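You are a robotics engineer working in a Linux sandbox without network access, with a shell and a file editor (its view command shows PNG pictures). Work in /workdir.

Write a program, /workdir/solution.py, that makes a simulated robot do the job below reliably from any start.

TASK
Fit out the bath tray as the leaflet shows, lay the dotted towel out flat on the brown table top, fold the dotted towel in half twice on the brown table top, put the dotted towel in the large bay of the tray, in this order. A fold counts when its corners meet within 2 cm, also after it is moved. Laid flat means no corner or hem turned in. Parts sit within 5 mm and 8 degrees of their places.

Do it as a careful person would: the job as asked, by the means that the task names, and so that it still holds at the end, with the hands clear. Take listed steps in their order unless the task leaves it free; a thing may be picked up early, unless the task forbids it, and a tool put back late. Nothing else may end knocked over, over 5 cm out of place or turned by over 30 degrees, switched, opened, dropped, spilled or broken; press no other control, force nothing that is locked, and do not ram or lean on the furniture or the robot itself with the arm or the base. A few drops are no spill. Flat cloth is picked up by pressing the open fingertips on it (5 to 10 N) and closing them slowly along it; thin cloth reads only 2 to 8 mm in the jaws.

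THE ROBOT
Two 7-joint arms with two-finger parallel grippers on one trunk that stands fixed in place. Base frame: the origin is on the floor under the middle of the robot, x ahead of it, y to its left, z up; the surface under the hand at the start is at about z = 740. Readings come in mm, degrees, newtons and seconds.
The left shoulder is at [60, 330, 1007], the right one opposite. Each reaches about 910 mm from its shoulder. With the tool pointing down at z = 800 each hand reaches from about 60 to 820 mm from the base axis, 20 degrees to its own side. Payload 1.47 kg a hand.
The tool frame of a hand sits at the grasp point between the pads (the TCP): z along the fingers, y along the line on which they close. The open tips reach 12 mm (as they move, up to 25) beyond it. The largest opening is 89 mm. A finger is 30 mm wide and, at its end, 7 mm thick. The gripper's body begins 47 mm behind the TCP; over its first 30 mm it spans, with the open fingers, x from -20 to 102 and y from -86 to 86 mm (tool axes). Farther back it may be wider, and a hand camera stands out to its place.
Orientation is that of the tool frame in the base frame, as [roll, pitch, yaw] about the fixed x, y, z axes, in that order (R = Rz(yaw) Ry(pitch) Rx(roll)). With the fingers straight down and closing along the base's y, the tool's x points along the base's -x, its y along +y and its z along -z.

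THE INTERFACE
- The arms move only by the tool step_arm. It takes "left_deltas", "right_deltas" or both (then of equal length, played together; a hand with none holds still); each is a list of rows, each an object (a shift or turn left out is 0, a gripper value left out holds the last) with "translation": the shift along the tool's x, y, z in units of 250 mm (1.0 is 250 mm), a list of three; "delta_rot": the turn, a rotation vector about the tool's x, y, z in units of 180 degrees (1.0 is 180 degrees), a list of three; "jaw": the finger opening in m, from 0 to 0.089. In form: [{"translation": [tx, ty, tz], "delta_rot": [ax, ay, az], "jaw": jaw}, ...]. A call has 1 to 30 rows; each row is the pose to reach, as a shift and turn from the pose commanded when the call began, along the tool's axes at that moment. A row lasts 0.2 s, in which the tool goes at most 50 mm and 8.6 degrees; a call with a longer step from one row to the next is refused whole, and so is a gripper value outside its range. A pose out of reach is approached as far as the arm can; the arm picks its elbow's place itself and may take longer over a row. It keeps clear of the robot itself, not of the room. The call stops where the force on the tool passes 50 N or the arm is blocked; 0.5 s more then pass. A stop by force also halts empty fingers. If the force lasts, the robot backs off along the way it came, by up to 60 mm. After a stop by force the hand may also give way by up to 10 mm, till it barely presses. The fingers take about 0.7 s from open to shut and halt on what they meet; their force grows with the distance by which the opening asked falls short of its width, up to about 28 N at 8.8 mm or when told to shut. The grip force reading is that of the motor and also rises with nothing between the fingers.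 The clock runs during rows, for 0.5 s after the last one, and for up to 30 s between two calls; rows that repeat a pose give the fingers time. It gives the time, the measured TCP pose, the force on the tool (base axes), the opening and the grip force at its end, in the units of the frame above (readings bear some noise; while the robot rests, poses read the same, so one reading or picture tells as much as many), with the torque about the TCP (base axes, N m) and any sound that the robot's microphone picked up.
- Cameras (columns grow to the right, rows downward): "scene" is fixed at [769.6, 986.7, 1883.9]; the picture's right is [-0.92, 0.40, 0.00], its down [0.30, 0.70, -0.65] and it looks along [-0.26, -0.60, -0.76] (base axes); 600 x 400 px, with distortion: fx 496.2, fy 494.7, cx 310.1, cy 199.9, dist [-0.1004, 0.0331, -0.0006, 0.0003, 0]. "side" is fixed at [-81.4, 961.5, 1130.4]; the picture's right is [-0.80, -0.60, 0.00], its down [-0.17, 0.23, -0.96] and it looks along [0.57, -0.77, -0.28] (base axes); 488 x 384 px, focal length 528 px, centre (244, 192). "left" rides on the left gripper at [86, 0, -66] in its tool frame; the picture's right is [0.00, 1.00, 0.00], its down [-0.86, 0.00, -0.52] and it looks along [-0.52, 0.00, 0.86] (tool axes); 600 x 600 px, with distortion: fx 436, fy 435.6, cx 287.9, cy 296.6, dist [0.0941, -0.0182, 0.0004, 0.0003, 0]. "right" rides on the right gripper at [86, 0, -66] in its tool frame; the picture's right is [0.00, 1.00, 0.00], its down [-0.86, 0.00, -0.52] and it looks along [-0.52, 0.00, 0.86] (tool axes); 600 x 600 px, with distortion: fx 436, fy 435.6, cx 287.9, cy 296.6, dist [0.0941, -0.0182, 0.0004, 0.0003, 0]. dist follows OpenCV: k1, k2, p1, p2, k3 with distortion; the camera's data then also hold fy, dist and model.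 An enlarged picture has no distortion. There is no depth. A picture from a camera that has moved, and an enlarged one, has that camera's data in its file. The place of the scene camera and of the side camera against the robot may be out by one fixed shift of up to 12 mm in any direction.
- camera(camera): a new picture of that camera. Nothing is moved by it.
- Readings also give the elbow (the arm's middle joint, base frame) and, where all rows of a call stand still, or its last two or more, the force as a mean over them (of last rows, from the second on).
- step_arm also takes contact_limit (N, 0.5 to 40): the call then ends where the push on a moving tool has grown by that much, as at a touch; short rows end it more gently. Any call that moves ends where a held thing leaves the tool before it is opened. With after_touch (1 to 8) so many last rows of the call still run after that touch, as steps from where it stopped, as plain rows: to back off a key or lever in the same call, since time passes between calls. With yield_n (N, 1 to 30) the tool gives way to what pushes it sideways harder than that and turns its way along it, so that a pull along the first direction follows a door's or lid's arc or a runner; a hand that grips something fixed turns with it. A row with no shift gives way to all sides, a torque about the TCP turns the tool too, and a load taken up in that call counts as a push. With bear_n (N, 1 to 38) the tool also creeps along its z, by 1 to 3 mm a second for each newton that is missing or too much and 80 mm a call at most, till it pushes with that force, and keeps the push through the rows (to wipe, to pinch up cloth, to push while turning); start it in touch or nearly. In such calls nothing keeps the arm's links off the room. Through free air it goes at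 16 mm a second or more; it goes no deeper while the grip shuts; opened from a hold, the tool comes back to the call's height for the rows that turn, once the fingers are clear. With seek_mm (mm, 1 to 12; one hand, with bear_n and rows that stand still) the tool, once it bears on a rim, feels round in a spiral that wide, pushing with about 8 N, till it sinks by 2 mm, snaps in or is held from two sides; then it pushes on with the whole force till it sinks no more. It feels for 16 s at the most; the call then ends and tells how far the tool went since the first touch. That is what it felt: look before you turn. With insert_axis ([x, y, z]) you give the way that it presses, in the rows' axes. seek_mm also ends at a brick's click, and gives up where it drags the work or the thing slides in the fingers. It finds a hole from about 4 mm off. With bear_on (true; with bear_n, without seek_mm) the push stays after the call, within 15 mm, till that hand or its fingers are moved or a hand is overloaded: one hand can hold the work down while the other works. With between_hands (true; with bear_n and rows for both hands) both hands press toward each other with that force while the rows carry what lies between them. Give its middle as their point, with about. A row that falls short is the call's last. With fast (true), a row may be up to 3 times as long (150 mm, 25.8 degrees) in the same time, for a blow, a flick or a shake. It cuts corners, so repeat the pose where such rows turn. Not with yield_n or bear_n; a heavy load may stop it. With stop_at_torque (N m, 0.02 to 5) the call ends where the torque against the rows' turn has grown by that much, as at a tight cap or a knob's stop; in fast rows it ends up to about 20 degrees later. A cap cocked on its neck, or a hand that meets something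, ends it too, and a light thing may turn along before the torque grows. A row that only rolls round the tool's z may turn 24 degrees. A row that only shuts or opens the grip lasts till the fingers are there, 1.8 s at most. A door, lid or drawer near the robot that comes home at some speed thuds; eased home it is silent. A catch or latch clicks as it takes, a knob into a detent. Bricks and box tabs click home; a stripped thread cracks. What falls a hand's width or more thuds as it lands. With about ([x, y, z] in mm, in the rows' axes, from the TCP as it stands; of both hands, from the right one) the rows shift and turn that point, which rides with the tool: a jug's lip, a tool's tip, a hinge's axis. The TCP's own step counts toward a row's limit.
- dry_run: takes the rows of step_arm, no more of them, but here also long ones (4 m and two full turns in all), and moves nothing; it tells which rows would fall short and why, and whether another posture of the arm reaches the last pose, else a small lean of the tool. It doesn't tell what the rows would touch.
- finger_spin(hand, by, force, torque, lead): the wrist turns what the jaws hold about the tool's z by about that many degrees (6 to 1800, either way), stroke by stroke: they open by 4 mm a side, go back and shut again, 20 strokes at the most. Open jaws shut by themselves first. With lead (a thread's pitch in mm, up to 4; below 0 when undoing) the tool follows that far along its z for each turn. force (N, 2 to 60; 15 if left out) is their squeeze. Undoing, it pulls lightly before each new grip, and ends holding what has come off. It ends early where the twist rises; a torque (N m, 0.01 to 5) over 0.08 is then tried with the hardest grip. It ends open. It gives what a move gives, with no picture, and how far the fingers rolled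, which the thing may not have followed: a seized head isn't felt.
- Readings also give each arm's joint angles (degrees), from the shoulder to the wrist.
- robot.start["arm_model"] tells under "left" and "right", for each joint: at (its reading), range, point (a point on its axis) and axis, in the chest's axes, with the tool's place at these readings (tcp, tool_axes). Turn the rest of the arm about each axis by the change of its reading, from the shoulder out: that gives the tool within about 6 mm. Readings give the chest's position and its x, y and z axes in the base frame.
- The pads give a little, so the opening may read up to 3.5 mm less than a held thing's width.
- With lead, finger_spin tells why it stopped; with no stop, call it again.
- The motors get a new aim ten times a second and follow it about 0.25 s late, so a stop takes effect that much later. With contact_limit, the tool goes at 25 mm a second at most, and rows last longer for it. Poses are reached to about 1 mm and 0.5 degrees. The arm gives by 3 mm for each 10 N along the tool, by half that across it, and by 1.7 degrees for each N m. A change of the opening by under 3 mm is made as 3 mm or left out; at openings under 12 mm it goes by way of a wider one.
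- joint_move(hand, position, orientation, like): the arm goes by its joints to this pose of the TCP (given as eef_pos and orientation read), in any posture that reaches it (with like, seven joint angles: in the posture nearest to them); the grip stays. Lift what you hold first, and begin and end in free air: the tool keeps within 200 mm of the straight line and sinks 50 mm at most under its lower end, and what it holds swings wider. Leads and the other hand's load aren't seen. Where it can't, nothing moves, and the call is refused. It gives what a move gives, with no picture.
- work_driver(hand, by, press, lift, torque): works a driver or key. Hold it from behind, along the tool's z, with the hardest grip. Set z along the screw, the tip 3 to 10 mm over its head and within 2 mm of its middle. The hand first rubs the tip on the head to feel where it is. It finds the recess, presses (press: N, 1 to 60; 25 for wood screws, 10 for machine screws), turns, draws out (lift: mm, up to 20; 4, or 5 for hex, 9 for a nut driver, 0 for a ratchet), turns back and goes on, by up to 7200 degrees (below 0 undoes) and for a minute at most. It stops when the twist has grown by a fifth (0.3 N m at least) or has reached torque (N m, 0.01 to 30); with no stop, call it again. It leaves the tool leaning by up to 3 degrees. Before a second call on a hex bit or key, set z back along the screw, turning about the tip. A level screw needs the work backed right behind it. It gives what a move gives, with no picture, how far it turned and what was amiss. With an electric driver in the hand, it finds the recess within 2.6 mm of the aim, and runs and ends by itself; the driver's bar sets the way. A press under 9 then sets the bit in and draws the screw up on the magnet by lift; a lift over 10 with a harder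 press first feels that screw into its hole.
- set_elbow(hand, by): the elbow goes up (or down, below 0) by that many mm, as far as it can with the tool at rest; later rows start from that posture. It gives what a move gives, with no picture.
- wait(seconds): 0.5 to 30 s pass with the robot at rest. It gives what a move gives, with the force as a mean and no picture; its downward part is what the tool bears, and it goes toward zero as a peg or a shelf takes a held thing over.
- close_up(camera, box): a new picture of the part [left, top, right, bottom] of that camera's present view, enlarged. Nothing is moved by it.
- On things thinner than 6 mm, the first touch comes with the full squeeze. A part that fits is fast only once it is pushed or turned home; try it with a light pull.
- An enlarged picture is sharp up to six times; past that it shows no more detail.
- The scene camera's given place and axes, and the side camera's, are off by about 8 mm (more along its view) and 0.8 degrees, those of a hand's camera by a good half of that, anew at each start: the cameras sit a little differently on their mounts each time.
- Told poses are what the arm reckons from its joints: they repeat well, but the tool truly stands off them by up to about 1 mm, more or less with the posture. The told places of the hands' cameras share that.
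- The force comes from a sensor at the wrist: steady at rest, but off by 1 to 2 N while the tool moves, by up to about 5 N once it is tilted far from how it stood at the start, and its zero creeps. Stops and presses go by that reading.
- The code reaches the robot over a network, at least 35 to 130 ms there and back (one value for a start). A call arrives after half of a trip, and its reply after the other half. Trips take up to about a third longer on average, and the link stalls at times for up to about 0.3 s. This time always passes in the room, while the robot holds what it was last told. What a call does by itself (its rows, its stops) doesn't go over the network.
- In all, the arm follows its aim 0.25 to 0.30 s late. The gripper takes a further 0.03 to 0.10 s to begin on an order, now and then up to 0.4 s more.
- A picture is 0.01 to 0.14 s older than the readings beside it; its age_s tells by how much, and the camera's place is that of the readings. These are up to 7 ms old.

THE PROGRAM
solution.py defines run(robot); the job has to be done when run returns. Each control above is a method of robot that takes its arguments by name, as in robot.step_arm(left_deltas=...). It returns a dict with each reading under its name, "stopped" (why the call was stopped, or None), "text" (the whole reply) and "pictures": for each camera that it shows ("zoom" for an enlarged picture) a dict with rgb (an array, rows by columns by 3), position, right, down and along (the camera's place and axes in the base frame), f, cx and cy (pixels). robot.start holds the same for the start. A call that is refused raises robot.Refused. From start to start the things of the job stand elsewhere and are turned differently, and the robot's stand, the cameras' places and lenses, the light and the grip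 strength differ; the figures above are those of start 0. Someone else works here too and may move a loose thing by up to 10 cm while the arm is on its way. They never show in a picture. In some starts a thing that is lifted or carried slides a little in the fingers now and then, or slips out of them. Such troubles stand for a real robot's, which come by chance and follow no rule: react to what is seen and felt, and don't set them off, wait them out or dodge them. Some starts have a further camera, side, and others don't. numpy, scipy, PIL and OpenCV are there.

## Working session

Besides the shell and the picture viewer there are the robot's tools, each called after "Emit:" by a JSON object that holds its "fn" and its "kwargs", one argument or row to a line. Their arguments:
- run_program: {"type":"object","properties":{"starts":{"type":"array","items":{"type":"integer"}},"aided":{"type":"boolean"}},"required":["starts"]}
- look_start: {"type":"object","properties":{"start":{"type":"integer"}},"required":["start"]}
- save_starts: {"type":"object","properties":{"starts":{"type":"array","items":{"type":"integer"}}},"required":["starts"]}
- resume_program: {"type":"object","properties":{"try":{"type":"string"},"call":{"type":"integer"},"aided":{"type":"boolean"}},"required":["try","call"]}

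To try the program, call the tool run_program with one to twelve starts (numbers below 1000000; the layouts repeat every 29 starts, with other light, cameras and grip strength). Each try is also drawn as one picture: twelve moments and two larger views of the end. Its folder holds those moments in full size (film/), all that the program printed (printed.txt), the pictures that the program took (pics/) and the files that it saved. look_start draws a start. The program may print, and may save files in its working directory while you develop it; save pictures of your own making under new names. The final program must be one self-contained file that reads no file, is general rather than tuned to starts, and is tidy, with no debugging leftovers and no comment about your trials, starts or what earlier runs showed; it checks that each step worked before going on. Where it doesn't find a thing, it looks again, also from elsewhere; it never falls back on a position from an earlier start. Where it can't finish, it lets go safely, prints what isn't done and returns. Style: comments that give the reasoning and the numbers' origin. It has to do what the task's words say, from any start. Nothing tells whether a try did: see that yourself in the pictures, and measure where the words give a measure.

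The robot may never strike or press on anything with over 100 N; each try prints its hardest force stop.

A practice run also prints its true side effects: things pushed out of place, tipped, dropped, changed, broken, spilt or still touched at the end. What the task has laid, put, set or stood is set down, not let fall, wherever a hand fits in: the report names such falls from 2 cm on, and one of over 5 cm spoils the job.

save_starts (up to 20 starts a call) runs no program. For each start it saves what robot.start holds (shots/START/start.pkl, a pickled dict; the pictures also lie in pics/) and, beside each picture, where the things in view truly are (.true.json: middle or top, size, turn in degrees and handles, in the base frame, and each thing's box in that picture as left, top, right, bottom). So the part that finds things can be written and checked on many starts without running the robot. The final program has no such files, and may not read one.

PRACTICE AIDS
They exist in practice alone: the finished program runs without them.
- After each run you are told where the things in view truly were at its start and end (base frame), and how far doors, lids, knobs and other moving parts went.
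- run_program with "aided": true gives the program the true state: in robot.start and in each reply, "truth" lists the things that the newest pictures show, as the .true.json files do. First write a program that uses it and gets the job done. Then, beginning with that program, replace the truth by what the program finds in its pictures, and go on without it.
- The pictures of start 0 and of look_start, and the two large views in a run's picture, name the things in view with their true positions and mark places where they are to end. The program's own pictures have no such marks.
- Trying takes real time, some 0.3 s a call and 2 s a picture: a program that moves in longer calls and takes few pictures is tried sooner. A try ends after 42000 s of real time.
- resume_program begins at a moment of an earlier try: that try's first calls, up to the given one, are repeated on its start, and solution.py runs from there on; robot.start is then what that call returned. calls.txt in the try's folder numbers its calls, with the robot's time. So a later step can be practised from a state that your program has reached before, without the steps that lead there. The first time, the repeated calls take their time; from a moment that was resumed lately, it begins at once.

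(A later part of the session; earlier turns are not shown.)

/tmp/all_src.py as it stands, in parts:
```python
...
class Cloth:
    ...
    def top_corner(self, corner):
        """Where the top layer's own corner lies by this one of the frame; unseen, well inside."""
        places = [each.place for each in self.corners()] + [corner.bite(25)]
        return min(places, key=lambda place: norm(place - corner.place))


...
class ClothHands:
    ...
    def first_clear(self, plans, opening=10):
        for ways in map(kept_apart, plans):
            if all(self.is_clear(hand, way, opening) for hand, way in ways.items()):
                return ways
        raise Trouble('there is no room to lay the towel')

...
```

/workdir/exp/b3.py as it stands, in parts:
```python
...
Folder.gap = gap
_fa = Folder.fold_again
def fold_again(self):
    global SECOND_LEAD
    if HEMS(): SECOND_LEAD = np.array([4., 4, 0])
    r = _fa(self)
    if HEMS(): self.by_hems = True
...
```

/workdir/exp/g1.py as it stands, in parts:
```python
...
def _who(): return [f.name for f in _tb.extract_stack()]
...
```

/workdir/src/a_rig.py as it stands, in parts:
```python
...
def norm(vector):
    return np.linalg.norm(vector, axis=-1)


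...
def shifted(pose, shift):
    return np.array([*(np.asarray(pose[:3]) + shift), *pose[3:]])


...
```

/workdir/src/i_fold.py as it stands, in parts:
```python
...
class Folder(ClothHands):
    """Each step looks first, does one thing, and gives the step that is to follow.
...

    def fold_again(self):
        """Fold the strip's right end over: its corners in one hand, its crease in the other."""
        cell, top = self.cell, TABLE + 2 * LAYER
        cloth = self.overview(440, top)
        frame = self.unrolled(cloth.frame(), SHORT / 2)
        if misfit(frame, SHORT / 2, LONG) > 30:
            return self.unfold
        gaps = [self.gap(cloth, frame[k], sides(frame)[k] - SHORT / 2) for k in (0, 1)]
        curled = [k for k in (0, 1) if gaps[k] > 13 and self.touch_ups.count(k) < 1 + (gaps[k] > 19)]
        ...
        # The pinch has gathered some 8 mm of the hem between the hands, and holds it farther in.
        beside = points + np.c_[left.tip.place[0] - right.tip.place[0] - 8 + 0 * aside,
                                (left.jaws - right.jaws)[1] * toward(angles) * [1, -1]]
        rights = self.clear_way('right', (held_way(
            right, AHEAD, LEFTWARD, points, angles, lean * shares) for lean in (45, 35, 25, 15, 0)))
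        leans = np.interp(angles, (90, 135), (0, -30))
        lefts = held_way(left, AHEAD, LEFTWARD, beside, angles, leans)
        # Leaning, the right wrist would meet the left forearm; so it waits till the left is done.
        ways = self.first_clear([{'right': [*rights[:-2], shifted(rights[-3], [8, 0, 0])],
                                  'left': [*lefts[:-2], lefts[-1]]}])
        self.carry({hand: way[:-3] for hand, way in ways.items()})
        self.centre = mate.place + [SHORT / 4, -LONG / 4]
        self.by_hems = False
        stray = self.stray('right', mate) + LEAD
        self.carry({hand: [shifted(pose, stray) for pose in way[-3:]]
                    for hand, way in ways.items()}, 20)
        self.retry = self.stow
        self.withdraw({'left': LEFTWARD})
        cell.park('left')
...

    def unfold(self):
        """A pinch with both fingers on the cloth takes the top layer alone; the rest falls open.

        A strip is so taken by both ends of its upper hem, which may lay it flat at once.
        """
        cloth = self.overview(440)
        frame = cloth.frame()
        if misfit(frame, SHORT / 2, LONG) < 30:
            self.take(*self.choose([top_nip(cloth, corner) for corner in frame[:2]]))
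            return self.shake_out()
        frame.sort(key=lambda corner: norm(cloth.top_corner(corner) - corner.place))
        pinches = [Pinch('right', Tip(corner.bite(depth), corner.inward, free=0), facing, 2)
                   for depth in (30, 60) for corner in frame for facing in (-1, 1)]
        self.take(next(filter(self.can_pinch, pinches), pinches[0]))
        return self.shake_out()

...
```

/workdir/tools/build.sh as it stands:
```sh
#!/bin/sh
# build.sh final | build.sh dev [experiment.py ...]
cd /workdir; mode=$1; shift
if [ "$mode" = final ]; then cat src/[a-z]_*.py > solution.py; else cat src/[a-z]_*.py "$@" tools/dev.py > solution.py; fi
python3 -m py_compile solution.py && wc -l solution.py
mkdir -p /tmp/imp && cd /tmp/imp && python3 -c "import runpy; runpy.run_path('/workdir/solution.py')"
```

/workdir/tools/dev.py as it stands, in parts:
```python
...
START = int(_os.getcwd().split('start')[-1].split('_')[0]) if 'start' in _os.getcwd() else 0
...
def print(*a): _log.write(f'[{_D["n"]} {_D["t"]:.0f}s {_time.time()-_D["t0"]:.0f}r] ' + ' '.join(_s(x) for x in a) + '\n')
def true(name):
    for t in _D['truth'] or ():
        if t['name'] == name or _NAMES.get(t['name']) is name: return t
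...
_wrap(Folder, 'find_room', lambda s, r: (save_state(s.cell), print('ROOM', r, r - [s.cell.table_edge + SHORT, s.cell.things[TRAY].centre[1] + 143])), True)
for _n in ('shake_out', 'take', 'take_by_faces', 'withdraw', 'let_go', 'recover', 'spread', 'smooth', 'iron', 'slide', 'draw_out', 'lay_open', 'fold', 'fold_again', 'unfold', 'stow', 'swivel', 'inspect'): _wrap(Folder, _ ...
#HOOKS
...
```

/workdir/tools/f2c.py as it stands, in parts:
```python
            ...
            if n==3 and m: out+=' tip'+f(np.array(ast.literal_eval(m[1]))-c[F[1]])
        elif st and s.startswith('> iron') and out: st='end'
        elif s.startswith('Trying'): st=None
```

```bash
cd /workdir
sed -i "s/s.startswith('> iron') and out/s.startswith('> stow') and out/" tools/f2c.py; grep -n "iron" tools/f2b.py
sed -i "s/for _n in ('shake_out', /for _n in ('pick_up', 'shake_out', /" tools/dev.py
cat > tools/mkb4.py <<'E'
import re,textwrap
s=open('/workdir/src/i_fold.py').read()
body=textwrap.dedent(s[s.index('    def fold_again(self):'):s.index('    def unfold(self):')])
b=body.replace('def fold_again(self)','def fold_again_b(self)')
a="""    ways = self.first_clear([{'right': [*rights[:-2], shifted(rights[-3], [8, 0, 0])],
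                              'left': [*lefts[:-2], lefts[-1]]}])
"""
assert a in b
b=b.replace(a,"""    ways = self.first_clear([{'right': [*rights[:-2], rights[-3]], 'left': [*lefts[:-2], lefts[-3]]}])
    rights[-1] = shifted(rights[-1], [0, 0, 8])
""")
open('/workdir/exp/b4.py','w').write('''
LIMIT, PICS = 3300, 0
_inspect = Folder.inspect
def inspect(self):
    r = _inspect(self)
    if true('dotted towel'):
        c = np.array(true('dotted towel')['own_corners'], float); print('DONE' if r is None else 'NOTDONE', 'hems', self.by_hems, 'gap', norm(c[:, None] - c).max(), 'xy', norm((c[:, None] - c)[..., :2]).max())
    return r
Folder.inspect = inspect
_gap = Folder.gap
def gap(self, cloth, corner, excess):
    r = _gap(self, cloth, corner, excess); print('  askew', r, cloth.top_corner(corner) - corner.place, corner.missing, excess); return r
Folder.gap = gap
_mr = Folder.may_refold
def may_refold(self):
    print('REFOLD', _who()[-2]); return _mr(self)
Folder.may_refold = may_refold
'''+b+'''
_fa = Folder.fold_again
def fold_again(self): return (fold_again_b if START % 2 else _fa)(self)
Folder.fold_again = fold_again
''')
E
python3 tools/mkb4.py; sh tools/build.sh final && (time NOIRON=1 python3 tools/mocktest.py) 2>&1 | tail -50 | cut -c1-220
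```

```text
26:        elif st and s.startswith('> iron') and out: out+=laid; st='end'
2841 solution.py
## 0 (295.0, -107.0) [630.  53.] [ 15. 160.] cpu 0.6 [45, 45]w [44, 44] [45]w [29] w [44] [45]g [-35.  -0.] sim 233 cpu 11
## 1 (345.0, -157.0) [683.   3.] [ 18. 160.] cpu 0.4 [45, 45]w [44, 44] [45]w [29] w [44] [45]g [-25.   0.] sim 232 cpu 11
## 2 (195.0, -107.0) [542.  73.] [ 27. 180.] cpu 0.6 [0, 45]w [44, 44] 
    fold1 call 8 left [227. 442. 762. 225.  -0.   0.] spare 524 roll 11
    fold1 call 9 left [209. 442. 815. 225.  -0.   0.] spare 526 roll 8[0]w [29] w [44] 
    fold2 call 44 right [233. 131. 890.  -0.  -0. -45.] gap 0[0]g [-35.   0.] sim 210 cpu 11
## 3 (345.0, -207.0) [668.  13.] [  3. 220.] cpu 0.4 [45, 45]w [44, 44] [45]w [29] w [44] [45]g [-25.  -0.] sim 235 cpu 11
## 4 (395.0, -257.0) [721. -57.] [  6. 200.] cpu 0.4 [45, 45]w [44, 44] [45]w [29] w [44] [45]g [-15.   0.] sim 235 cpu 12
## 7 (395.0, -257.0) [733. -57.] [ 18. 200.] cpu 0.4 [45, 45]w [44, 44] [45]w [29] w [44] [45]g [-15.   0.] sim 235 cpu 11
## 9 (395.0, -157.0) [718. -57.] [  3. 100.] cpu 0.4 [45, 45]w [44, 44] [45]w [29] w [44] [45]g [-15.   0.] sim 230 cpu 11
## 10 (245.0, -257.0) [571.  63.] [  6. 320.] cpu 0.5 [35, 45]w [44, 44] [45]w [29] w [44] [35]g [-35.  -0.] sim 238 cpu 12
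## 14 (295.0, -207.0) [642.  53.] [ 27. 260.] cpu 0.4 [45, 45]w [44, 44] [45]w [29] w [44] [45]g [-35.   0.] sim 237 cpu 11
## 16 (245.0, -157.0) [565.  63.] [  0. 220.] cpu 0.5 [35, 45]w [44, 44] [45]w [29] w [44] [35]g [-35.   0.] sim 235 cpu 11
## 17 (395.0, -207.0) [736. -67.] [ 21. 140.] cpu 0.4 [45, 45]w [44, 44] [45]w [29] w [44] [45]g [-15.  -0.] sim 231 cpu 11
## 20 (345.0, -207.0) [692.  13.] [ 27. 220.] cpu 0.4 [45, 45]w [44, 44] [45]w [29] w [44] [45]g [-25.  -0.] sim 234 cpu 12
## 21 (395.0, -307.0) [742. -67.] [ 27. 240.] cpu 0.4 [45, 45]w [44, 44] [45]w [29] w [44] [45]g [-15.  -0.] sim 237 cpu 11
## 22 (395.0, -307.0) [718. -67.] [  3. 240.] cpu 0.4 [45, 45]w [44, 44] [45]w [29] w [44] [45]g [-15.  -0.] sim 236 cpu 12
## 23 (395.0, -257.0) [742. -57.] [ 27. 200.] cpu 0.4 [45, 45]w [44, 44] [45]w [29] w [44] [45]g [-15.   0.] sim 235 cpu 11
## 24 (395.0, -157.0) [742. -57.] [ 27. 100.] cpu 0.4 [45, 45]w [44, 44] [45]w [29] w [44] [45]g [-15.   0.] sim 231 cpu 10
## 26 (295.0, -207.0) [627.  53.] [ 12. 260.] cpu 0.4 [45, 45]w [44, 44] [45]w [29] w [44] [45]g [-35.   0.] sim 236 cpu 11

real	3m11.532s
user	2m55.762s
sys	0m16.985s
```

```bash
cd /workdir; cp -r src old/src_057; sh tools/build.sh dev exp/r.py exp/g1.py exp/b4.py
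```

```text
3115 solution.py
```

Emit:
{"fn": "run_program", "kwargs": {
  "starts": [350,358,364,370,380,384,377,391,353,357,369,375],
  "aided": true
}}

```text
start 350: the program ran to its end; ended at 1211 s after 564 calls; force stops 0; side effects: tenugui is still touched; picture: runs/057_start350/film.png
truly, at the start (base frame, mm): bottle stand middle [430.0, 383.0, 765.0], turned 119.0 degrees; small shampoo bottle middle [241.0, 450.0, 785.0], turned 43.0 degrees; small conditioner bottle middle [472.0, 263.0, 785.0], turned 93.0 degrees; small body wash bottle middle [323.0, 480.0, 785.0], turned 105.0 degrees; blue soap dish middle [708.0, 456.0, 765.0], turned -17.0 degrees; yuzu soap middle [423.0, 525.0, 753.0], turned -126.0 degrees; dotted towel middle [379.0, 52.0, 763.0], its own corners [[408.0, 62.0, 741.0], [503.0, 31.0, 752.0], [308.0, -28.0, 781.0], [230.0, 4.0, 741.0]], 23% lying open; brown table top top [540.0, 50.0, 740.0], turned -90.0 degrees; large bay of the tray top [375.0, -280.0, 746.0], turned -90.0 degrees; cypress bath tray middle [375.0, -250.0, 761.0], turned -90.0 degrees; leaflet middle [717.0, 99.0, 873.0], turned -87.0 degrees
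truly, at the end (base frame, mm): bottle stand middle [421.0, -142.0, 771.0], turned 90.0 degrees; small shampoo bottle middle [469.0, -143.0, 791.0], turned -16.0 degrees; small conditioner bottle middle [422.0, -142.0, 791.0], turned 32.0 degrees; small body wash bottle middle [374.0, -142.0, 791.0], turned 77.0 degrees; blue soap dish middle [296.0, -143.0, 771.0], turned 90.0 degrees; yuzu soap middle [296.0, -143.0, 801.0], turned -89.0 degrees; dotted towel middle [464.0, 327.0, 750.0], its own corners [[433.0, 423.0, 741.0], [519.0, 442.0, 776.0], [516.0, 101.0, 756.0], [398.0, 336.0, 747.0]], 32% lying open; brown table top top [540.0, 50.0, 740.0], turned -90.0 degrees; large bay of the tray top [375.0, -280.0, 746.0], turned -90.0 degrees; leaflet middle [717.0, 99.0, 873.0], turned -87.0 degrees; cypress bath tray middle [375.0, -250.0, 761.0], turned -90.0 degrees
EXC

start 358: the program ran to its end; ended at 1214 s after 546 calls; force stops 0; side effects: tenugui is still touched; picture: runs/057_start358/film.png
truly, at the start (base frame, mm): bottle stand middle [406.0, 431.0, 765.0], turned 99.0 degrees; small shampoo bottle middle [357.0, 284.0, 785.0], turned -132.0 degrees; small conditioner bottle middle [367.0, 171.0, 785.0], turned 108.0 degrees; small body wash bottle middle [614.0, 226.0, 785.0], turned 38.0 degrees; blue soap dish middle [747.0, 184.0, 765.0], turned -18.0 degrees; yuzu soap middle [534.0, 188.0, 753.0], turned -9.0 degrees; dotted towel middle [429.0, -46.0, 762.0], its own corners [[433.0, -50.0, 741.0], [547.0, -91.0, 749.0], [334.0, -64.0, 766.0], [267.0, -65.0, 741.0]], 23% lying open; brown table top top [590.0, -100.0, 740.0], turned -90.0 degrees; large bay of the tray top [425.0, -430.0, 746.0], turned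 -90.0 degrees; cypress bath tray middle [425.0, -400.0, 761.0], turned -90.0 degrees; leaflet middle [713.0, -130.0, 873.0], turned -87.0 degrees
truly, at the end (base frame, mm): bottle stand middle [472.0, -290.0, 771.0], turned 90.0 degrees; small shampoo bottle middle [521.0, -289.0, 791.0], turned 170.0 degrees; small conditioner bottle middle [472.0, -289.0, 791.0], turned 46.0 degrees; small body wash bottle middle [423.0, -289.0, 791.0], turned -9.0 degrees; blue soap dish middle [348.0, -290.0, 771.0], turned -91.0 degrees; yuzu soap middle [349.0, -291.0, 801.0], turned -91.0 degrees; dotted towel middle [438.0, 269.0, 761.0], its own corners [[266.0, 299.0, 741.0], [473.0, 467.0, 764.0], [311.0, 231.0, 754.0], [472.0, 86.0, 770.0]], 44% lying open; brown table top top [590.0, -100.0, 740.0], turned -90.0 degrees; large bay of the tray top [424.0, -428.0, 746.0], turned -90.0 degrees; leaflet middle [713.0, -130.0, 873.0], turned -87.0 degrees
EXC

start 364: the program ran to its end; ended at 1150 s after 533 calls; force stops 0; side effects: tenugui is still touched; picture: runs/057_start364/film.png
truly, at the start (base frame, mm): bottle stand middle [327.0, 305.0, 765.0], turned -35.0 degrees; small shampoo bottle middle [482.0, 505.0, 785.0], turned 42.0 degrees; small conditioner bottle middle [515.0, 155.0, 785.0], turned -93.0 degrees; small body wash bottle middle [699.0, 339.0, 785.0], turned -128.0 degrees; blue soap dish middle [723.0, 251.0, 765.0], turned -112.0 degrees; yuzu soap middle [686.0, 495.0, 753.0], turned 144.0 degrees; dotted towel middle [451.0, 15.0, 762.0], its own corners [[486.0, 4.0, 744.0], [555.0, -59.0, 754.0], [359.0, 4.0, 756.0], [300.0, 47.0, 741.0]], 22% lying open; brown table top top [590.0, 0.0, 740.0],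 turned -90.0 degrees; large bay of the tray top [425.0, -330.0, 746.0], turned -90.0 degrees; cypress bath tray middle [425.0, -300.0, 761.0], turned -90.0 degrees; leaflet middle [707.0, -90.0, 873.0], turned -80.0 degrees
truly, at the end (base frame, mm): bottle stand middle [476.0, -195.0, 771.0], turned -90.0 degrees; small shampoo bottle middle [524.0, -196.0, 791.0], turned -17.0 degrees; small conditioner bottle middle [477.0, -196.0, 791.0], turned -136.0 degrees; small body wash bottle middle [429.0, -196.0, 791.0], turned -172.0 degrees; blue soap dish middle [351.0, -195.0, 771.0], turned 90.0 degrees; yuzu soap middle [353.0, -196.0, 801.0], turned 90.0 degrees; dotted towel middle [330.0, 254.0, 744.0], its own corners [[296.0, 469.0, 742.0], [296.0, 468.0, 741.0], [221.0, 74.0, 763.0], [233.0, 83.0, 755.0]], 47% lying open; brown table top top [590.0, 0.0, 740.0], turned -90.0 degrees; large bay of the tray top [429.0, -333.0, 746.0], turned -90.0 degrees; leaflet middle [707.0, -90.0, 873.0], turned -80.0 degrees; cypress bath tray middle [429.0, -303.0, 761.0], turned -90.0 degrees
EXC

start 370: the program ran to its end; ended at 820 s after 371 calls; force stops 0; side effects: none; picture: runs/057_start370/film.png
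truly, at the start (base frame, mm): bottle stand middle [528.0, 181.0, 765.0], turned -92.0 degrees; small shampoo bottle middle [689.0, 30.0, 785.0], turned 103.0 degrees; small conditioner bottle middle [804.0, 296.0, 785.0], turned -24.0 degrees; small body wash bottle middle [537.0, 283.0, 785.0], turned -93.0 degrees; blue soap dish middle [497.0, 82.0, 765.0], turned 50.0 degrees; yuzu soap middle [689.0, 264.0, 753.0], turned 99.0 degrees; dotted towel middle [613.0, -132.0, 763.0], its own corners [[629.0, -132.0, 741.0], [741.0, -152.0, 752.0], [527.0, -165.0, 761.0], [445.0, -146.0, 742.0]], 22% lying open; brown table top top [740.0, -150.0, 740.0], turned -90.0 degrees; large bay of the tray top [575.0, -480.0, 746.0], turned -90.0 degrees; cypress bath tray middle [575.0, -450.0, 761.0], turned -90.0 degrees
truly, at the end (base frame, mm): bottle stand middle [621.0, -341.0, 771.0], turned -90.0 degrees; small shampoo bottle middle [669.0, -340.0, 791.0], turned 77.0 degrees; small conditioner bottle middle [621.0, -340.0, 791.0], turned -50.0 degrees; small body wash bottle middle [573.0, -341.0, 791.0], turned -124.0 degrees; blue soap dish middle [496.0, -342.0, 771.0], turned 90.0 degrees; yuzu soap middle [496.0, -341.0, 801.0], turned 91.0 degrees; dotted towel middle [586.0, -482.0, 749.0], its own corners [[493.0, -565.0, 747.0], [486.0, -558.0, 748.0], [481.0, -555.0, 749.0], [492.0, -556.0, 759.0]], 27% lying open; brown table top top [740.0, -150.0, 740.0], turned -90.0 degrees; large bay of the tray top [575.0, -480.0, 746.0], turned -90.0 degrees; cypress bath tray middle [575.0, -450.0, 761.0], turned -90.0 degrees

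start 380: the program ran to its end; ended at 1075 s after 512 calls; force stops 0; side effects: tenugui is still touched; picture: runs/057_start380/film.png
truly, at the start (base frame, mm): bottle stand middle [371.0, 367.0, 765.0], turned 0.0 degrees; small shampoo bottle middle [577.0, 270.0, 785.0], turned 5.0 degrees; small conditioner bottle middle [598.0, 370.0, 785.0], turned 101.0 degrees; small body wash bottle middle [439.0, 326.0, 785.0], turned 166.0 degrees; blue soap dish middle [579.0, 184.0, 765.0], turned 110.0 degrees; yuzu soap middle [670.0, 406.0, 753.0], turned 116.0 degrees; dotted towel middle [523.0, -21.0, 762.0], its own corners [[533.0, -8.0, 741.0], [640.0, -30.0, 746.0], [456.0, -50.0, 767.0], [397.0, -94.0, 741.0]], 21% lying open; brown table top top [690.0, -50.0, 740.0], turned -90.0 degrees; large bay of the tray top [525.0, -380.0, 746.0], turned -90.0 degrees; cypress bath tray middle [525.0, -350.0, 761.0], turned -90.0 degrees
truly, at the end (base frame, mm): bottle stand middle [573.0, -239.0, 771.0], turned 91.0 degrees; small shampoo bottle middle [620.0, -238.0, 791.0], turned -41.0 degrees; small conditioner bottle middle [572.0, -238.0, 791.0], turned 58.0 degrees; small body wash bottle middle [524.0, -239.0, 791.0], turned 135.0 degrees; blue soap dish middle [448.0, -241.0, 771.0], turned 90.0 degrees; yuzu soap middle [452.0, -241.0, 805.0], turned 91.0 degrees; dotted towel middle [429.0, 220.0, 743.0], its own corners [[324.0, 37.0, 767.0], [323.0, 39.0, 763.0], [392.0, 437.0, 741.0], [391.0, 432.0, 748.0]], 51% lying open; brown table top top [690.0, -50.0, 740.0], turned -90.0 degrees; large bay of the tray top [528.0, -378.0, 746.0], turned -89.0 degrees; cypress bath tray middle [528.0, -348.0, 761.0],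 turned -89.0 degrees; leaflet middle [824.0, -162.0, 873.0], turned -81.0 degrees
EXC

start 384: the program ran to its end; ended at 880 s after 402 calls; force stops 0; side effects: none; picture: runs/057_start384/film.png
truly, at the start (base frame, mm): bottle stand middle [767.0, 445.0, 765.0], turned 135.0 degrees; small shampoo bottle middle [623.0, 425.0, 785.0], turned -60.0 degrees; small conditioner bottle middle [629.0, 133.0, 785.0], turned 141.0 degrees; small body wash bottle middle [724.0, 132.0, 785.0], turned 148.0 degrees; blue soap dish middle [531.0, 209.0, 765.0], turned 86.0 degrees; yuzu soap middle [486.0, 416.0, 753.0], turned 162.0 degrees; dotted towel middle [579.0, 29.0, 760.0], its own corners [[593.0, 45.0, 741.0], [706.0, -8.0, 757.0], [492.0, 23.0, 751.0], [407.0, 63.0, 743.0]], 24% lying open; brown table top top [740.0, -100.0, 740.0], turned -90.0 degrees; large bay of the tray top [575.0, -430.0, 746.0], turned -90.0 degrees; cypress bath tray middle [575.0, -400.0, 761.0], turned -90.0 degrees
truly, at the end (base frame, mm): bottle stand middle [621.0, -290.0, 771.0], turned 90.0 degrees; small shampoo bottle middle [669.0, -289.0, 791.0], turned -91.0 degrees; small conditioner bottle middle [621.0, -290.0, 791.0], turned 113.0 degrees; small body wash bottle middle [572.0, -290.0, 791.0], turned 118.0 degrees; blue soap dish middle [496.0, -291.0, 771.0], turned 90.0 degrees; yuzu soap middle [496.0, -291.0, 801.0], turned 90.0 degrees; dotted towel middle [583.0, -435.0, 750.0], its own corners [[482.0, -514.0, 752.0], [489.0, -515.0, 753.0], [490.0, -516.0, 747.0], [483.0, -508.0, 747.0]], 25% lying open; brown table top top [740.0, -100.0, 740.0], turned -90.0 degrees; large bay of the tray top [574.0, -428.0, 746.0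], turned -90.0 degrees; cypress bath tray middle [574.0, -398.0, 761.0], turned -90.0 degrees

start 377: the program ran to its end; ended at 828 s after 367 calls; force stops 0; side effects: none; picture: runs/057_start377/film.png
truly, at the start (base frame, mm): bottle stand middle [387.0, 312.0, 765.0], turned 120.0 degrees; small shampoo bottle middle [572.0, 503.0, 785.0], turned -98.0 degrees; small conditioner bottle middle [422.0, 605.0, 785.0], turned 71.0 degrees; small body wash bottle middle [437.0, 496.0, 785.0], turned 69.0 degrees; blue soap dish middle [529.0, 281.0, 765.0], turned 45.0 degrees; yuzu soap middle [502.0, 423.0, 753.0], turned 2.0 degrees; dotted towel middle [505.0, 148.0, 762.0], its own corners [[503.0, 129.0, 741.0], [618.0, 114.0, 748.0], [429.0, 98.0, 772.0], [340.0, 139.0, 741.0]], 22% lying open; brown table top top [640.0, 50.0, 740.0], turned -90.0 degrees; large bay of the tray top [475.0, -280.0, 746.0], turned -90.0 degrees; cypress bath tray middle [475.0, -250.0, 761.0], turned -90.0 degrees; leaflet middle [765.0, -68.0, 873.0], turned -94.0 degrees
truly, at the end (base frame, mm): bottle stand middle [520.0, -140.0, 771.0], turned 89.0 degrees; small shampoo bottle middle [568.0, -141.0, 791.0], turned -131.0 degrees; small conditioner bottle middle [519.0, -140.0, 791.0], turned 44.0 degrees; small body wash bottle middle [473.0, -140.0, 791.0], turned 66.0 degrees; blue soap dish middle [395.0, -139.0, 771.0], turned -92.0 degrees; yuzu soap middle [396.0, -140.0, 801.0], turned 88.0 degrees; dotted towel middle [484.0, -282.0, 750.0], its own corners [[379.0, -356.0, 756.0], [389.0, -357.0, 761.0], [395.0, -365.0, 747.0], [386.0, -360.0, 747.0]], 27% lying open; brown table top top [640.0, 50.0, 740.0], turned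 -90.0 degrees; large bay of the tray top [472.0, -278.0, 746.0], turned -91.0 degrees; cypress bath tray middle [473.0, -248.0, 761.0], turned -91.0 degrees

start 391: the program ran to its end; ended at 843 s after 378 calls; force stops 0; side effects: none; picture: runs/057_start391/film.png
truly, at the start (base frame, mm): bottle stand middle [423.0, 249.0, 765.0], turned -146.0 degrees; small shampoo bottle middle [602.0, 292.0, 785.0], turned -131.0 degrees; small conditioner bottle middle [706.0, 352.0, 785.0], turned 52.0 degrees; small body wash bottle middle [535.0, 246.0, 785.0], turned 42.0 degrees; blue soap dish middle [463.0, 438.0, 765.0], turned -133.0 degrees; yuzu soap middle [547.0, 156.0, 753.0], turned 16.0 degrees; dotted towel middle [502.0, 15.0, 760.0], its own corners [[527.0, 22.0, 741.0], [618.0, -38.0, 748.0], [395.0, 24.0, 756.0], [334.0, 52.0, 741.0]], 24% lying open; brown table top top [640.0, -50.0, 740.0], turned -90.0 degrees; large bay of the tray top [475.0, -380.0, 746.0], turned -90.0 degrees; cypress bath tray middle [475.0, -350.0, 761.0], turned -90.0 degrees
truly, at the end (base frame, mm): bottle stand middle [525.0, -244.0, 771.0], turned 90.0 degrees; small shampoo bottle middle [573.0, -243.0, 791.0], turned -160.0 degrees; small conditioner bottle middle [524.0, -245.0, 791.0], turned 24.0 degrees; small body wash bottle middle [478.0, -244.0, 791.0], turned -6.0 degrees; blue soap dish middle [401.0, -245.0, 771.0], turned -89.0 degrees; yuzu soap middle [402.0, -246.0, 801.0], turned -89.0 degrees; dotted towel middle [485.0, -385.0, 750.0], its own corners [[386.0, -463.0, 759.0], [396.0, -465.0, 761.0], [390.0, -465.0, 747.0], [387.0, -454.0, 747.0]], 26% lying open; brown table top top [640.0, -50.0, 740.0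], turned -90.0 degrees; large bay of the tray top [478.0, -383.0, 746.0], turned -90.0 degrees; cypress bath tray middle [478.0, -353.0, 761.0], turned -90.0 degrees

start 353: the program ran to its end; ended at 767 s after 358 calls; force stops 0; side effects: none; picture: runs/057_start353/film.png
truly, at the start (base frame, mm): bottle stand middle [411.0, 203.0, 765.0], turned 11.0 degrees; small shampoo bottle middle [676.0, 238.0, 785.0], turned 55.0 degrees; small conditioner bottle middle [750.0, 292.0, 785.0], turned -127.0 degrees; small body wash bottle middle [470.0, 393.0, 785.0], turned -3.0 degrees; blue soap dish middle [787.0, 185.0, 765.0], turned 159.0 degrees; yuzu soap middle [544.0, 242.0, 753.0], turned -62.0 degrees; dotted towel middle [601.0, -38.0, 762.0], its own corners [[603.0, -35.0, 741.0], [717.0, -81.0, 748.0], [509.0, -25.0, 756.0], [437.0, -36.0, 741.0]], 21% lying open; brown table top top [690.0, -100.0, 740.0], turned -90.0 degrees; large bay of the tray top [525.0, -430.0, 746.0], turned -90.0 degrees; folded blue t-shirt middle [522.0, 975.0, 771.0], turned -89.0 degrees; folded blue t-shirt middle [525.0, 979.0, 750.0], turned -91.0 degrees; cypress bath tray middle [525.0, -400.0, 761.0], turned -90.0 degrees
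truly, at the end (base frame, mm): bottle stand middle [571.0, -291.0, 771.0], turned -90.0 degrees; small shampoo bottle middle [618.0, -290.0, 791.0], turned 9.0 degrees; small conditioner bottle middle [570.0, -291.0, 791.0], turned -171.0 degrees; small body wash bottle middle [524.0, -292.0, 791.0], turned -53.0 degrees; blue soap dish middle [447.0, -292.0, 771.0], turned 91.0 degrees; yuzu soap middle [446.0, -293.0, 801.0], turned -88.0 degrees; dotted towel middle [540.0, -431.0, 749.0], its own corners [[450.0, -516.0, 747.0], [442.0, -510.0, 747.0], [438.0, -508.0, 748.0], [449.0, -509.0, 758.0]], 25% lying open; brown table top top [690.0, -100.0, 740.0], turned -90.0 degrees; large bay of the tray top [525.0, -430.0, 746.0], turned -90.0 degrees; cypress bath tray middle [525.0, -400.0, 761.0], turned -90.0 degrees

start 357: the program ran to its end; ended at 1138 s after 527 calls; force stops 0; side effects: tenugui is still touched; picture: runs/057_start357/film.png
truly, at the start (base frame, mm): bottle stand middle [690.0, 335.0, 765.0], turned -25.0 degrees; small shampoo bottle middle [536.0, 220.0, 785.0], turned 102.0 degrees; small conditioner bottle middle [474.0, 430.0, 785.0], turned 16.0 degrees; small body wash bottle middle [469.0, 172.0, 785.0], turned 85.0 degrees; blue soap dish middle [733.0, 496.0, 765.0], turned 137.0 degrees; yuzu soap middle [599.0, 505.0, 753.0], turned 58.0 degrees; dotted towel middle [604.0, 110.0, 760.0], its own corners [[617.0, 116.0, 741.0], [714.0, 51.0, 746.0], [512.0, 114.0, 765.0], [446.0, 110.0, 741.0]], 22% lying open; brown table top top [740.0, 0.0, 740.0], turned -90.0 degrees; large bay of the tray top [575.0, -330.0, 746.0], turned -90.0 degrees; cypress bath tray middle [575.0, -300.0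, 761.0], turned -90.0 degrees; leaflet middle [836.0, -131.0, 873.0], turned -95.0 degrees
truly, at the end (base frame, mm): bottle stand middle [623.0, -191.0, 771.0], turned -90.0 degrees; small shampoo bottle middle [672.0, -191.0, 791.0], turned -124.0 degrees; small conditioner bottle middle [622.0, -191.0, 791.0], turned -11.0 degrees; small body wash bottle middle [574.0, -191.0, 791.0], turned 59.0 degrees; blue soap dish middle [496.0, -191.0, 771.0], turned -90.0 degrees; yuzu soap middle [496.0, -192.0, 801.0], turned 90.0 degrees; dotted towel middle [622.0, 111.0, 748.0], its own corners [[583.0, 297.0, 742.0], [664.0, 289.0, 743.0], [645.0, -47.0, 765.0], [526.0, -38.0, 761.0]], 52% lying open; brown table top top [740.0, 0.0, 740.0], turned -90.0 degrees; large bay of the tray top [575.0, -330.0, 746.0], turned -90.0 degrees; cypress bath tray middle [575.0, -300.0, 761.0], turned -90.0 degrees; leaflet middle [836.0, -131.0, 873.0], turned -95.0 degrees
EXC

start 369: the program ran to its end; ended at 727 s after 341 calls; force stops 0; side effects: none; picture: runs/057_start369/film.png
truly, at the start (base frame, mm): bottle stand middle [484.0, 80.0, 765.0], turned -175.0 degrees; small shampoo bottle middle [597.0, 446.0, 785.0], turned 161.0 degrees; small conditioner bottle middle [593.0, 334.0, 785.0], turned 106.0 degrees; small body wash bottle middle [463.0, 275.0, 785.0], turned -165.0 degrees; blue soap dish middle [790.0, 138.0, 765.0], turned 160.0 degrees; yuzu soap middle [623.0, 179.0, 753.0], turned 59.0 degrees; dotted towel middle [593.0, -70.0, 760.0], its own corners [[623.0, -70.0, 741.0], [693.0, -141.0, 749.0], [520.0, -51.0, 752.0], [427.0, -26.0, 741.0]], 25% lying open; brown table top top [740.0, -150.0, 740.0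], turned -90.0 degrees; large bay of the tray top [575.0, -480.0, 746.0], turned -90.0 degrees; cypress bath tray middle [575.0, -450.0, 761.0], turned -90.0 degrees
truly, at the end (base frame, mm): bottle stand middle [622.0, -341.0, 771.0], turned 90.0 degrees; small shampoo bottle middle [671.0, -340.0, 791.0], turned 117.0 degrees; small conditioner bottle middle [622.0, -340.0, 791.0], turned 63.0 degrees; small body wash bottle middle [574.0, -341.0, 791.0], turned 153.0 degrees; blue soap dish middle [497.0, -342.0, 771.0], turned 89.0 degrees; yuzu soap middle [497.0, -343.0, 801.0], turned 89.0 degrees; dotted towel middle [585.0, -484.0, 750.0], its own corners [[485.0, -567.0, 753.0], [493.0, -561.0, 764.0], [495.0, -568.0, 747.0], [486.0, -562.0, 747.0]], 27% lying open; brown table top top [740.0, -150.0, 740.0], turned -90.0 degrees; large bay of the tray top [575.0, -480.0, 746.0], turned -90.0 degrees; cypress bath tray middle [575.0, -450.0, 761.0], turned -90.0 degrees

start 375: the program ran to its end; ended at 777 s after 357 calls; force stops 0; side effects: none; picture: runs/057_start375/film.png
truly, at the start (base frame, mm): bottle stand middle [396.0, 210.0, 765.0], turned 149.0 degrees; small shampoo bottle middle [505.0, 110.0, 785.0], turned -110.0 degrees; small conditioner bottle middle [539.0, 45.0, 785.0], turned -50.0 degrees; small body wash bottle middle [356.0, 343.0, 785.0], turned 34.0 degrees; blue soap dish middle [721.0, 188.0, 765.0], turned 23.0 degrees; yuzu soap middle [560.0, 251.0, 753.0], turned -6.0 degrees; dotted towel middle [470.0, -108.0, 765.0], its own corners [[485.0, -97.0, 741.0], [575.0, -148.0, 747.0], [410.0, -86.0, 752.0], [314.0, -134.0, 741.0]], 20% lying open; brown table top top [640.0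, -150.0, 740.0], turned -90.0 degrees; large bay of the tray top [475.0, -480.0, 746.0], turned -90.0 degrees; cypress bath tray middle [475.0, -450.0, 761.0], turned -90.0 degrees
truly, at the end (base frame, mm): bottle stand middle [523.0, -342.0, 771.0], turned 90.0 degrees; small shampoo bottle middle [571.0, -342.0, 791.0], turned -152.0 degrees; small conditioner bottle middle [523.0, -341.0, 791.0], turned -124.0 degrees; small body wash bottle middle [474.0, -341.0, 791.0], turned -28.0 degrees; blue soap dish middle [399.0, -342.0, 771.0], turned 90.0 degrees; yuzu soap middle [398.0, -344.0, 801.0], turned -90.0 degrees; dotted towel middle [478.0, -485.0, 750.0], its own corners [[379.0, -563.0, 761.0], [387.0, -562.0, 761.0], [387.0, -572.0, 747.0], [385.0, -558.0, 747.0]], 27% lying open; brown table top top [640.0, -150.0, 740.0], turned -90.0 degrees; large bay of the tray top [476.0, -480.0, 746.0], turned -90.0 degrees; cypress bath tray middle [476.0, -450.0, 761.0], turned -90.0 degrees
```

```bash
cd /workdir; for d in runs/057_start*; do echo $d $(grep -E "DONE|REFOLD|END|Trying" $d/log.txt | cut -c1-100 | tr '\n' '|'); done; python3 tools/f1b.py '057_*' | cut -c1-200; python3 tools/f2c.py '057_*' | cut -c1-250; python3 tools/stag.py '057_*'
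```

```text
runs/057_start350 [191 415s 631r] Trying again: the fingers met something on their way to the soap.|[314 676s 1437r] Trying again: the left hand fell short.|[328 698s 1454r] Trying again: the left hand fell short.|[341 718s 1470r] Trying again: the left hand fell short.|[354 738s 1485r] Trying again: the left hand fell short.|[506 1086s 2870r] Trying again: the towel has moved.|[564 1211s 3306r] END|
runs/057_start353 [60 137s 304r] Trying again: the green bottle has moved.|[358 767s 2046r] DONE hems False gap 14.9 xy 14.4|[358 767s 2046r] END|
runs/057_start357 [527 1138s 3312r] END|
runs/057_start358 [291 622s 1481r] REFOLD may_refold|[546 1214s 3319r] END|
runs/057_start364 [332 705s 1768r] REFOLD may_refold|[533 1150s 3302r] END|
runs/057_start369 [341 727s 1961r] DONE hems False gap 18.5 xy 10.8|[341 727s 1961r] END|
runs/057_start370 [174 360s 573r] Trying again: the move was stopped: stopped in row 5 (right hand): the held thing le|[371 820s 2113r] DONE hems False gap 15.7 xy 15.6|[371 820s 2113r] END|
runs/057_start375 [128 280s 502r] Trying again: the soap dish does not show between the fingers.|[134 291s 513r] Trying again: the soap dish has moved.|[357 777s 2034r] DONE hems False gap 18.5 xy 14.1|[357 777s 2034r] END|
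runs/057_start377 [367 828s 2044r] DONE hems False gap 20.4 xy 18.4|[367 828s 2044r] END|
runs/057_start380 [204 436s 892r] Trying again: the soap dish is no longer where it was.|[224 472s 1083r] Trying again: the soap dish is no longer where it was.|[237 496s 1219r] Trying again: the soap has moved.|[245 507s 1238r] Trying again: the soap does not show between the fingers.|[259 532s 1339r] Trying again: the soap dish is no longer where it was.|[279 568s 1466r] Trying again: the soap dish is no longer where it was.|[291 587s 1564r] Trying again: the soap has moved.|[324 647s 1658r] Trying again: the right hand fell short.|[512 1075s 3305r] END|
runs/057_start384 [157 331s 562r] Trying again: the soap dish does not show between the fingers.|[165 346s 576r] Trying again: the soap dish has moved.|[402 880s 2322r] DONE hems False gap 11.0 xy 10.6|[402 880s 2322r] END|
runs/057_start391 [67 164s 351r] Trying again: the move was stopped: stopped in row 6 (right hand): the held thing lef|[176 372s 596r] Trying again: the move was stopped: stopped in row 1 (right hand): the held thing le|[378 843s 2098r] DONE hems False gap 19.9 xy 14.2|[378 843s 2098r] END|
057:353 R c3 z 7 st(  9,  6) true-seen(  4, 10,  8) strip( -3, -4,  3) low( -3, -1) | L c0 z 0 st( 24, 10) true-seen( -2, -3,  0) strip( -2,  2,  1) low( -1,  1)
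057:357 R c1 z 3 st( 22,  3) true-seen(  5,  3,  4) strip( -9, -1,  1) low(  0,  0) | L c2 z 2 st( 24,  9) true-seen( -1, -4,  0) strip( 11, -9, 14) low(  0,  0)
057:358 R c1 z13 st( 24, -2) true-seen(  1,  4,  0) strip( 10,  3,  3) low( -1, -1) | L c2 z 5 st( 19,  6) true-seen( -1, -5,  0) strip(  2, -5, 12) low(  0,  0)
057:364 R c2 z23 st( 31, -6) true-seen(  2,  0,  3) strip( 10,  8, -1) low(  0,  0) | L c1 z 6 st( 21, -4) true-seen( -2,  1,  0) strip(  4,  2, 13) low(  0, -1)
057:364 R c2 z15 st( 23,  1) true-seen(  0,  1,  0) strip( 13,  6,  2) low(  0,  0) | L c1 z 7 st( 23,  4) true-seen(  0, -2,  0) strip(  0,  3,  1) low( -1,  2)
057:369 R c1 z16 st( 27, -6) true-seen(  2,  5,  0) strip( -2,  4,  1) low( -1, -3) | L c2 z 2 st( 18,  3) true-seen(  3, -4,  0) strip( -2,  1,  1) low(  0,  0)
057:370 R c3 z 6 st( 16,  5) true-seen(  6,  8,  8) strip( -4, -3,  3) low( -1,  0) | L c0 z 0 st( 25,  6) true-seen(  4,  3,  0) strip( -7, -4,  3) low(  0,  0)
057:375 R c1 z 0 st( 16,  8) true-seen(  8, 10,  9) strip( -5, -3,  3) low( -5, -4) | L c2 z 4 st( 21, 12) true-seen(  4, -1,  0) strip(  7, -8, 12) low( -2,  1)
057:377 R c1 z 5 st( 16,  2) true-seen(  7, 10,  9) strip( -6, -3,  3) low( -5, -3) | L c2 z 9 st( 22, 10) true-seen(  1, -5,  0) strip( -1,  5,  0) low(  0,  1)
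057:380 R c1 z10 st(  9, 12) true-seen(  5,  5,  0) strip( -3, -1,  6) low( -2, -1) | L c2 z 5 st( 19, 13) true-seen(  2,  0,  0) strip( -1, -5,  7) low( -2,  1)
057:384 R c1 z 0 st( 25,  1) true-seen(  1,  2,  1) strip( -2, -2,  3) low( -1,  0) | L c2 z 2 st( 24,  8) true-seen( -2, -7,  0) strip(  4,  3,  0) low(  0,  0)
057:391 R c1 z 6 st( 24, -1) true-seen(  5,  8,  8) strip( -5, -2,  8) low( -1,  0) | L c2 z 4 st( 25,  7) true-seen(  1, -2,  0) strip(  7,-10, 13) low(  0,  0)
057:353 c3  laid( -2,-14, 41)(  3,-11, 43) tip( -4,-29, 20) let( -3, -6,  8)(  5,  5,  2) END ( -3, -6,  8)(  5,  5,  2) view72
057:357 c1  laid( 16, -5, 48)(  8, -4, 49) tip(  0,-27, 20) let(  5,  3, 19)(  6, 14, 20) END (  5,  3, 19)(  6, 14, 20) view79
057:369 c1  laid(  3,-10, 43)(  0,-12, 40) tip( -2,-29, 20) let( -7, -7, 17)(-11,  1,  8) END ( -7, -7, 17)(-11,  1,  8) view68
057:370 c3  laid( -7,-14, 34)( -3,-12, 36) tip( -8,-30, 12) let( -8, -9,  6)( -1,  3,  2) END ( -8, -9,  6)( -1,  3,  2) view75
057:375 c1  laid(  0,-14, 42)(  5,-11, 44) tip( -4,-31, 20) let( -2, -6, 11)(  6,  5, 13) END ( -2, -6, 11)(  6,  5, 13) view73
057:377 c1  laid(  5, -5, 46)(  9, -4, 47) tip( -2,-27, 20) let( -4,  1, 15)( -4,  8,  4) END ( -4,  1, 15)( -4,  8,  4) view72
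057:384 c1  laid(  0, -9, 34)( -2, -8, 34) tip(  0,-26, 12) let( -6, -4,  7)( -3,  8,  7) END ( -6, -4,  7)( -3,  8,  7) view78
057:391 c1  laid( -4,-16, 42)(  1,-14, 43) tip( -5,-33, 20) let(-10,-12, 18)(  3, -1, 14) END (-10,-12, 18)(  3, -1, 14) view80
057_start353
    327 stow    c0(  0,  0,^ 0) c1(  1,  3,^ 2) c2(  5, -5,^ 2) c3( -6,  3,^ 8) gap 15
    338 stow    c0(  0,  0,^ 0) c1(  2,  3,^ 2) c2(  7, -2,^ 3) c3( -6,  5,^ 7) gap 15
    358 inspect c0(  0,  0,^ 0) c1(  8, -6,^ 0) c2( 12, -8,^ 1) c3(  1, -7,^11) gap 15 w5.2
057_start357
    405 stow    c2(  0,  0,^ 0) c3( -4, -2,^ 4) c1(  3, -5,^19) c0( 14, -6,^20) gap 25
   stow mess w
057_start369
    310 stow    c2(  0,  0,^ 0) c3(  2,  4,^ 0) c0(  1, 11,^ 8) c1( -7,  7,^17) gap 20
    321 stow    c2(  0,  0,^ 0) c3(  1,  4,^ 0) c0(  1, 11,^ 8) c1( -7,  6,^18) gap 20
    341 inspect c2(  0,  0,^ 0) c3(  9, -6,^ 0) c0( 10, -1,^ 6) c1(  2, -7,^17) gap 18 w5.2
057_start370
    341 stow    c0(  0,  0,^ 0) c1( -3,  7,^ 2) c2(  3,  1,^ 2) c3( -9,  8,^ 6) gap 14
    351 stow    c0(  0,  0,^ 0) c1( -3,  7,^ 1) c2(  3,  1,^ 2) c3( -9,  7,^ 6) gap 14
    371 inspect c0(  0,  0,^ 0) c1(  7, -6,^ 1) c2( 12, -9,^ 2) c3(  1, -9,^12) gap 16 w5.6
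057_start375
    327 stow    c2(  0,  0,^ 0) c3( -5, -2,^ 2) c1( -6,  2,^11) c0(  5, -6,^13) gap 15
    337 stow    c2(  0,  0,^ 0) c3( -5, -2,^ 2) c1( -6,  2,^11) c0(  5, -6,^14) gap 16
    357 inspect c2(  0,  0,^ 0) c3(  1,-14,^ 0) c1( -1,-10,^14) c0(  7, -9,^14) gap 18 w4.8
057_start377
    337 stow    c2(  0,  0,^ 0) c3(  2,  4,^ 0) c0(  8,  4,^ 4) c1(  1,  4,^15) gap 16
    347 stow    c2(  0,  0,^ 0) c3(  2,  4,^ 0) c0(  8,  4,^ 4) c1(  1,  4,^14) gap 15
    367 inspect c2(  0,  0,^ 0) c3(  9, -5,^ 0) c0( 16, -9,^ 9) c1(  6, -8,^14) gap 20 w4.1
057_start384
    372 stow    c2(  0,  0,^ 0) c3(  3, -4,^ 0) c0(  8,  3,^ 7) c1( -4,  6,^ 7) gap 14
    382 stow    c2(  0,  0,^ 0) c3(  3, -3,^ 0) c0(  7,  4,^ 4) c1( -5,  7,^ 5) gap 14
    402 inspect c2(  0,  0,^ 0) c3(  7, -8,^ 0) c0(  8, -2,^ 5) c1(  1, -1,^ 6) gap 11 w4.6
057_start391
    349 stow    c2(  0,  0,^ 0) c3( -5, -2,^ 4) c0( -1, -3,^14) c1(-11, 10,^18) gap 24
    358 stow    c2(  0,  0,^ 0) c3( -5, -3,^ 2) c0(  1, -4,^10) c1(-11,  8,^14) gap 20
    378 inspect c2(  0,  0,^ 0) c3(  2,-11,^ 0) c0(  4, -2,^12) c1( -6, -0,^14) gap 20 w4.8
```

```bash
cd /workdir
cat tools/dh.py | head -40; python3 tools/dh.py 057_start357 | cut -c1-210 | head -90
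```

```text
#!/usr/bin/env python3
"""dh.py RUN [from to]: compact digest of the towel phase"""
import sys,re,ast,numpy as np
L=open(f'/workdir/runs/{sys.argv[1]}/log.txt').read().split('\n'); a,b=(int(k) for k in (sys.argv[2:4] or (0,9999)))
V=0; on=False; out=[]; line=''
def C(l):
    m=re.search(r'(\[\[-?\d+,-?\d+,\d+\],.*?\]\])',l); return np.array(ast.literal_eval(m.group(1))) if m else None
def cs(c): return '|'.join(f'{p[0]},{p[1]}'+(f'^{p[2]-740}' if abs(p[2]-743)>6 else '') for p in c)
for l in L:
    m=re.match(r'\[(\d+) \d+s (\d+)r\] +(.*)',l)
    if not m: continue
    n,t,s=int(m.group(1)),m.group(2),m.group(3)
    if s.startswith('ROOM'): on=True; line=s
    if not on or not a<=n<=b: continue
    if s.startswith('TOP'):
        out.append(line); g=re.search(r'view(\d+) area ([\d.]+)',s); ar=float(g.group(2))
        line=f'[{n}] v{g.group(1)} {ar:.2f} '+(cs(C(s))+' '+re.search(r'sides (\S+ blunt \S+)',s).group(1).replace('blunt ','') if ar>.85 or V else '')
    elif re.match(r'> (spread|smooth)',s): V=0
    elif re.match(r'> (fold_again|stow|inspect)',s): V=1; line+=' >'+s.split()[1]
    elif re.match(r'> (fold|iron|draw_out|lay_open|unfold|swivel|slide)( |$)',s): line+=' >'+s.split()[1]
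    elif s.startswith('> take_by'): line+=' >faces'+''.join(re.findall(r' l(\d+)',s))
    elif s.startswith('> take ') : line+=' >take'+''.join(re.findall(r'<(C|p)',s))
    elif s.startswith('STRETCHED'): line+=' S'+s.split()[1].split('.')[0]
    elif s.startswith('Trying'): line+=' !!'+s[14:70]
    elif 'passed its limit' in s: line+=' !!F'+re.search(r'at (\d+) N',s).group(1)
    elif s.startswith('stray'): line+=' stray'+s.split()[1]
    elif s.startswith('PEEK held'): line+=' held '+cs(C(s))
    elif s.startswith('side') and V and 'side' not in line: line+=' side '+cs(C(s))
    V=globals().get('V',0)
print('\n'.join(out+[line]))
ROOM [718.2,-56.6] [3.0,100.1]
[204] v46 0.22  >takeCp S439 >lay_open
[227] v49 0.57  >takeC S340
[247] v51 1.00 396,-72|711,-59|718,332|409,333^11 [324,323,412,400] [1,22,16,4] >iron >iron
[258] v52 1.01 396,-72|716,-63|718,334|402,339^11 [323,325,411,400] [1,1,8,4] >iron
[265] v53 1.01 396,-72|715,-63|718,334|402,339^11 [322,325,411,400] [1,1,8,4] >faces4545 >slide S355
[294] v56 1.00 745,-58|429,-82|385,322|700,334 [324,322,411,405] [7,3,3,15] >iron
[300] v57 1.01 745,-58|429,-82|385,322|700,336 [324,323,411,405] [6,2,2,13] >iron
[306] v58 1.01 745,-58|429,-82|385,322|699,338 [324,322,411,405] [6,2,2,11] >faces4545 >slide S361
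[336] v61 1.02 408,-74|726,-49|705,356|390,332 [323,320,413,408] [0,9,5,2] >fold >faces4545 >slide held 370,-63^25|683,-69|692,341|382,326 stray[21.8,3.2] stray[24.2,9.2] >fold_again
[365] v69 0.51 433,-50|442,-49|438,358|449,349^15 [161,158,414,413] [1,10,0,1] >iron >fold_again
[372] v70 0.51 433,-50|442,-49|438,359|443,356 [160,158,414,413] [1,5,0,1] >faces45 >slide side 365,-43|374,-43|447,359|452,356 >takep held 378,-41^33|386,-37^28|446,351|448,346 stray[-21.4,-13.6] >stow
[405] v79 0.25 419,79^21|418,68^20|413,65|415,61 [162,158,210,188] [0,4,0,2] >swivel >stow
[414] v80 0.25 453,90|505,83^10|413,65|417,60 [151,192,206,187] [1,25,2,22] >unfold
[416] v81 0.26 453,90|505,83^10|413,65|417,60 [158,196,208,190] [0,27,2,23] >takep >draw_out
[431] v83 0.22  >takepp S198 >draw_out
[458] v86 0.41  >takepp S365
[490] v89 0.45  >unfold
[492] v90 0.45  >takepp S312 >lay_open
[516] v93 0.56  >takepC
```

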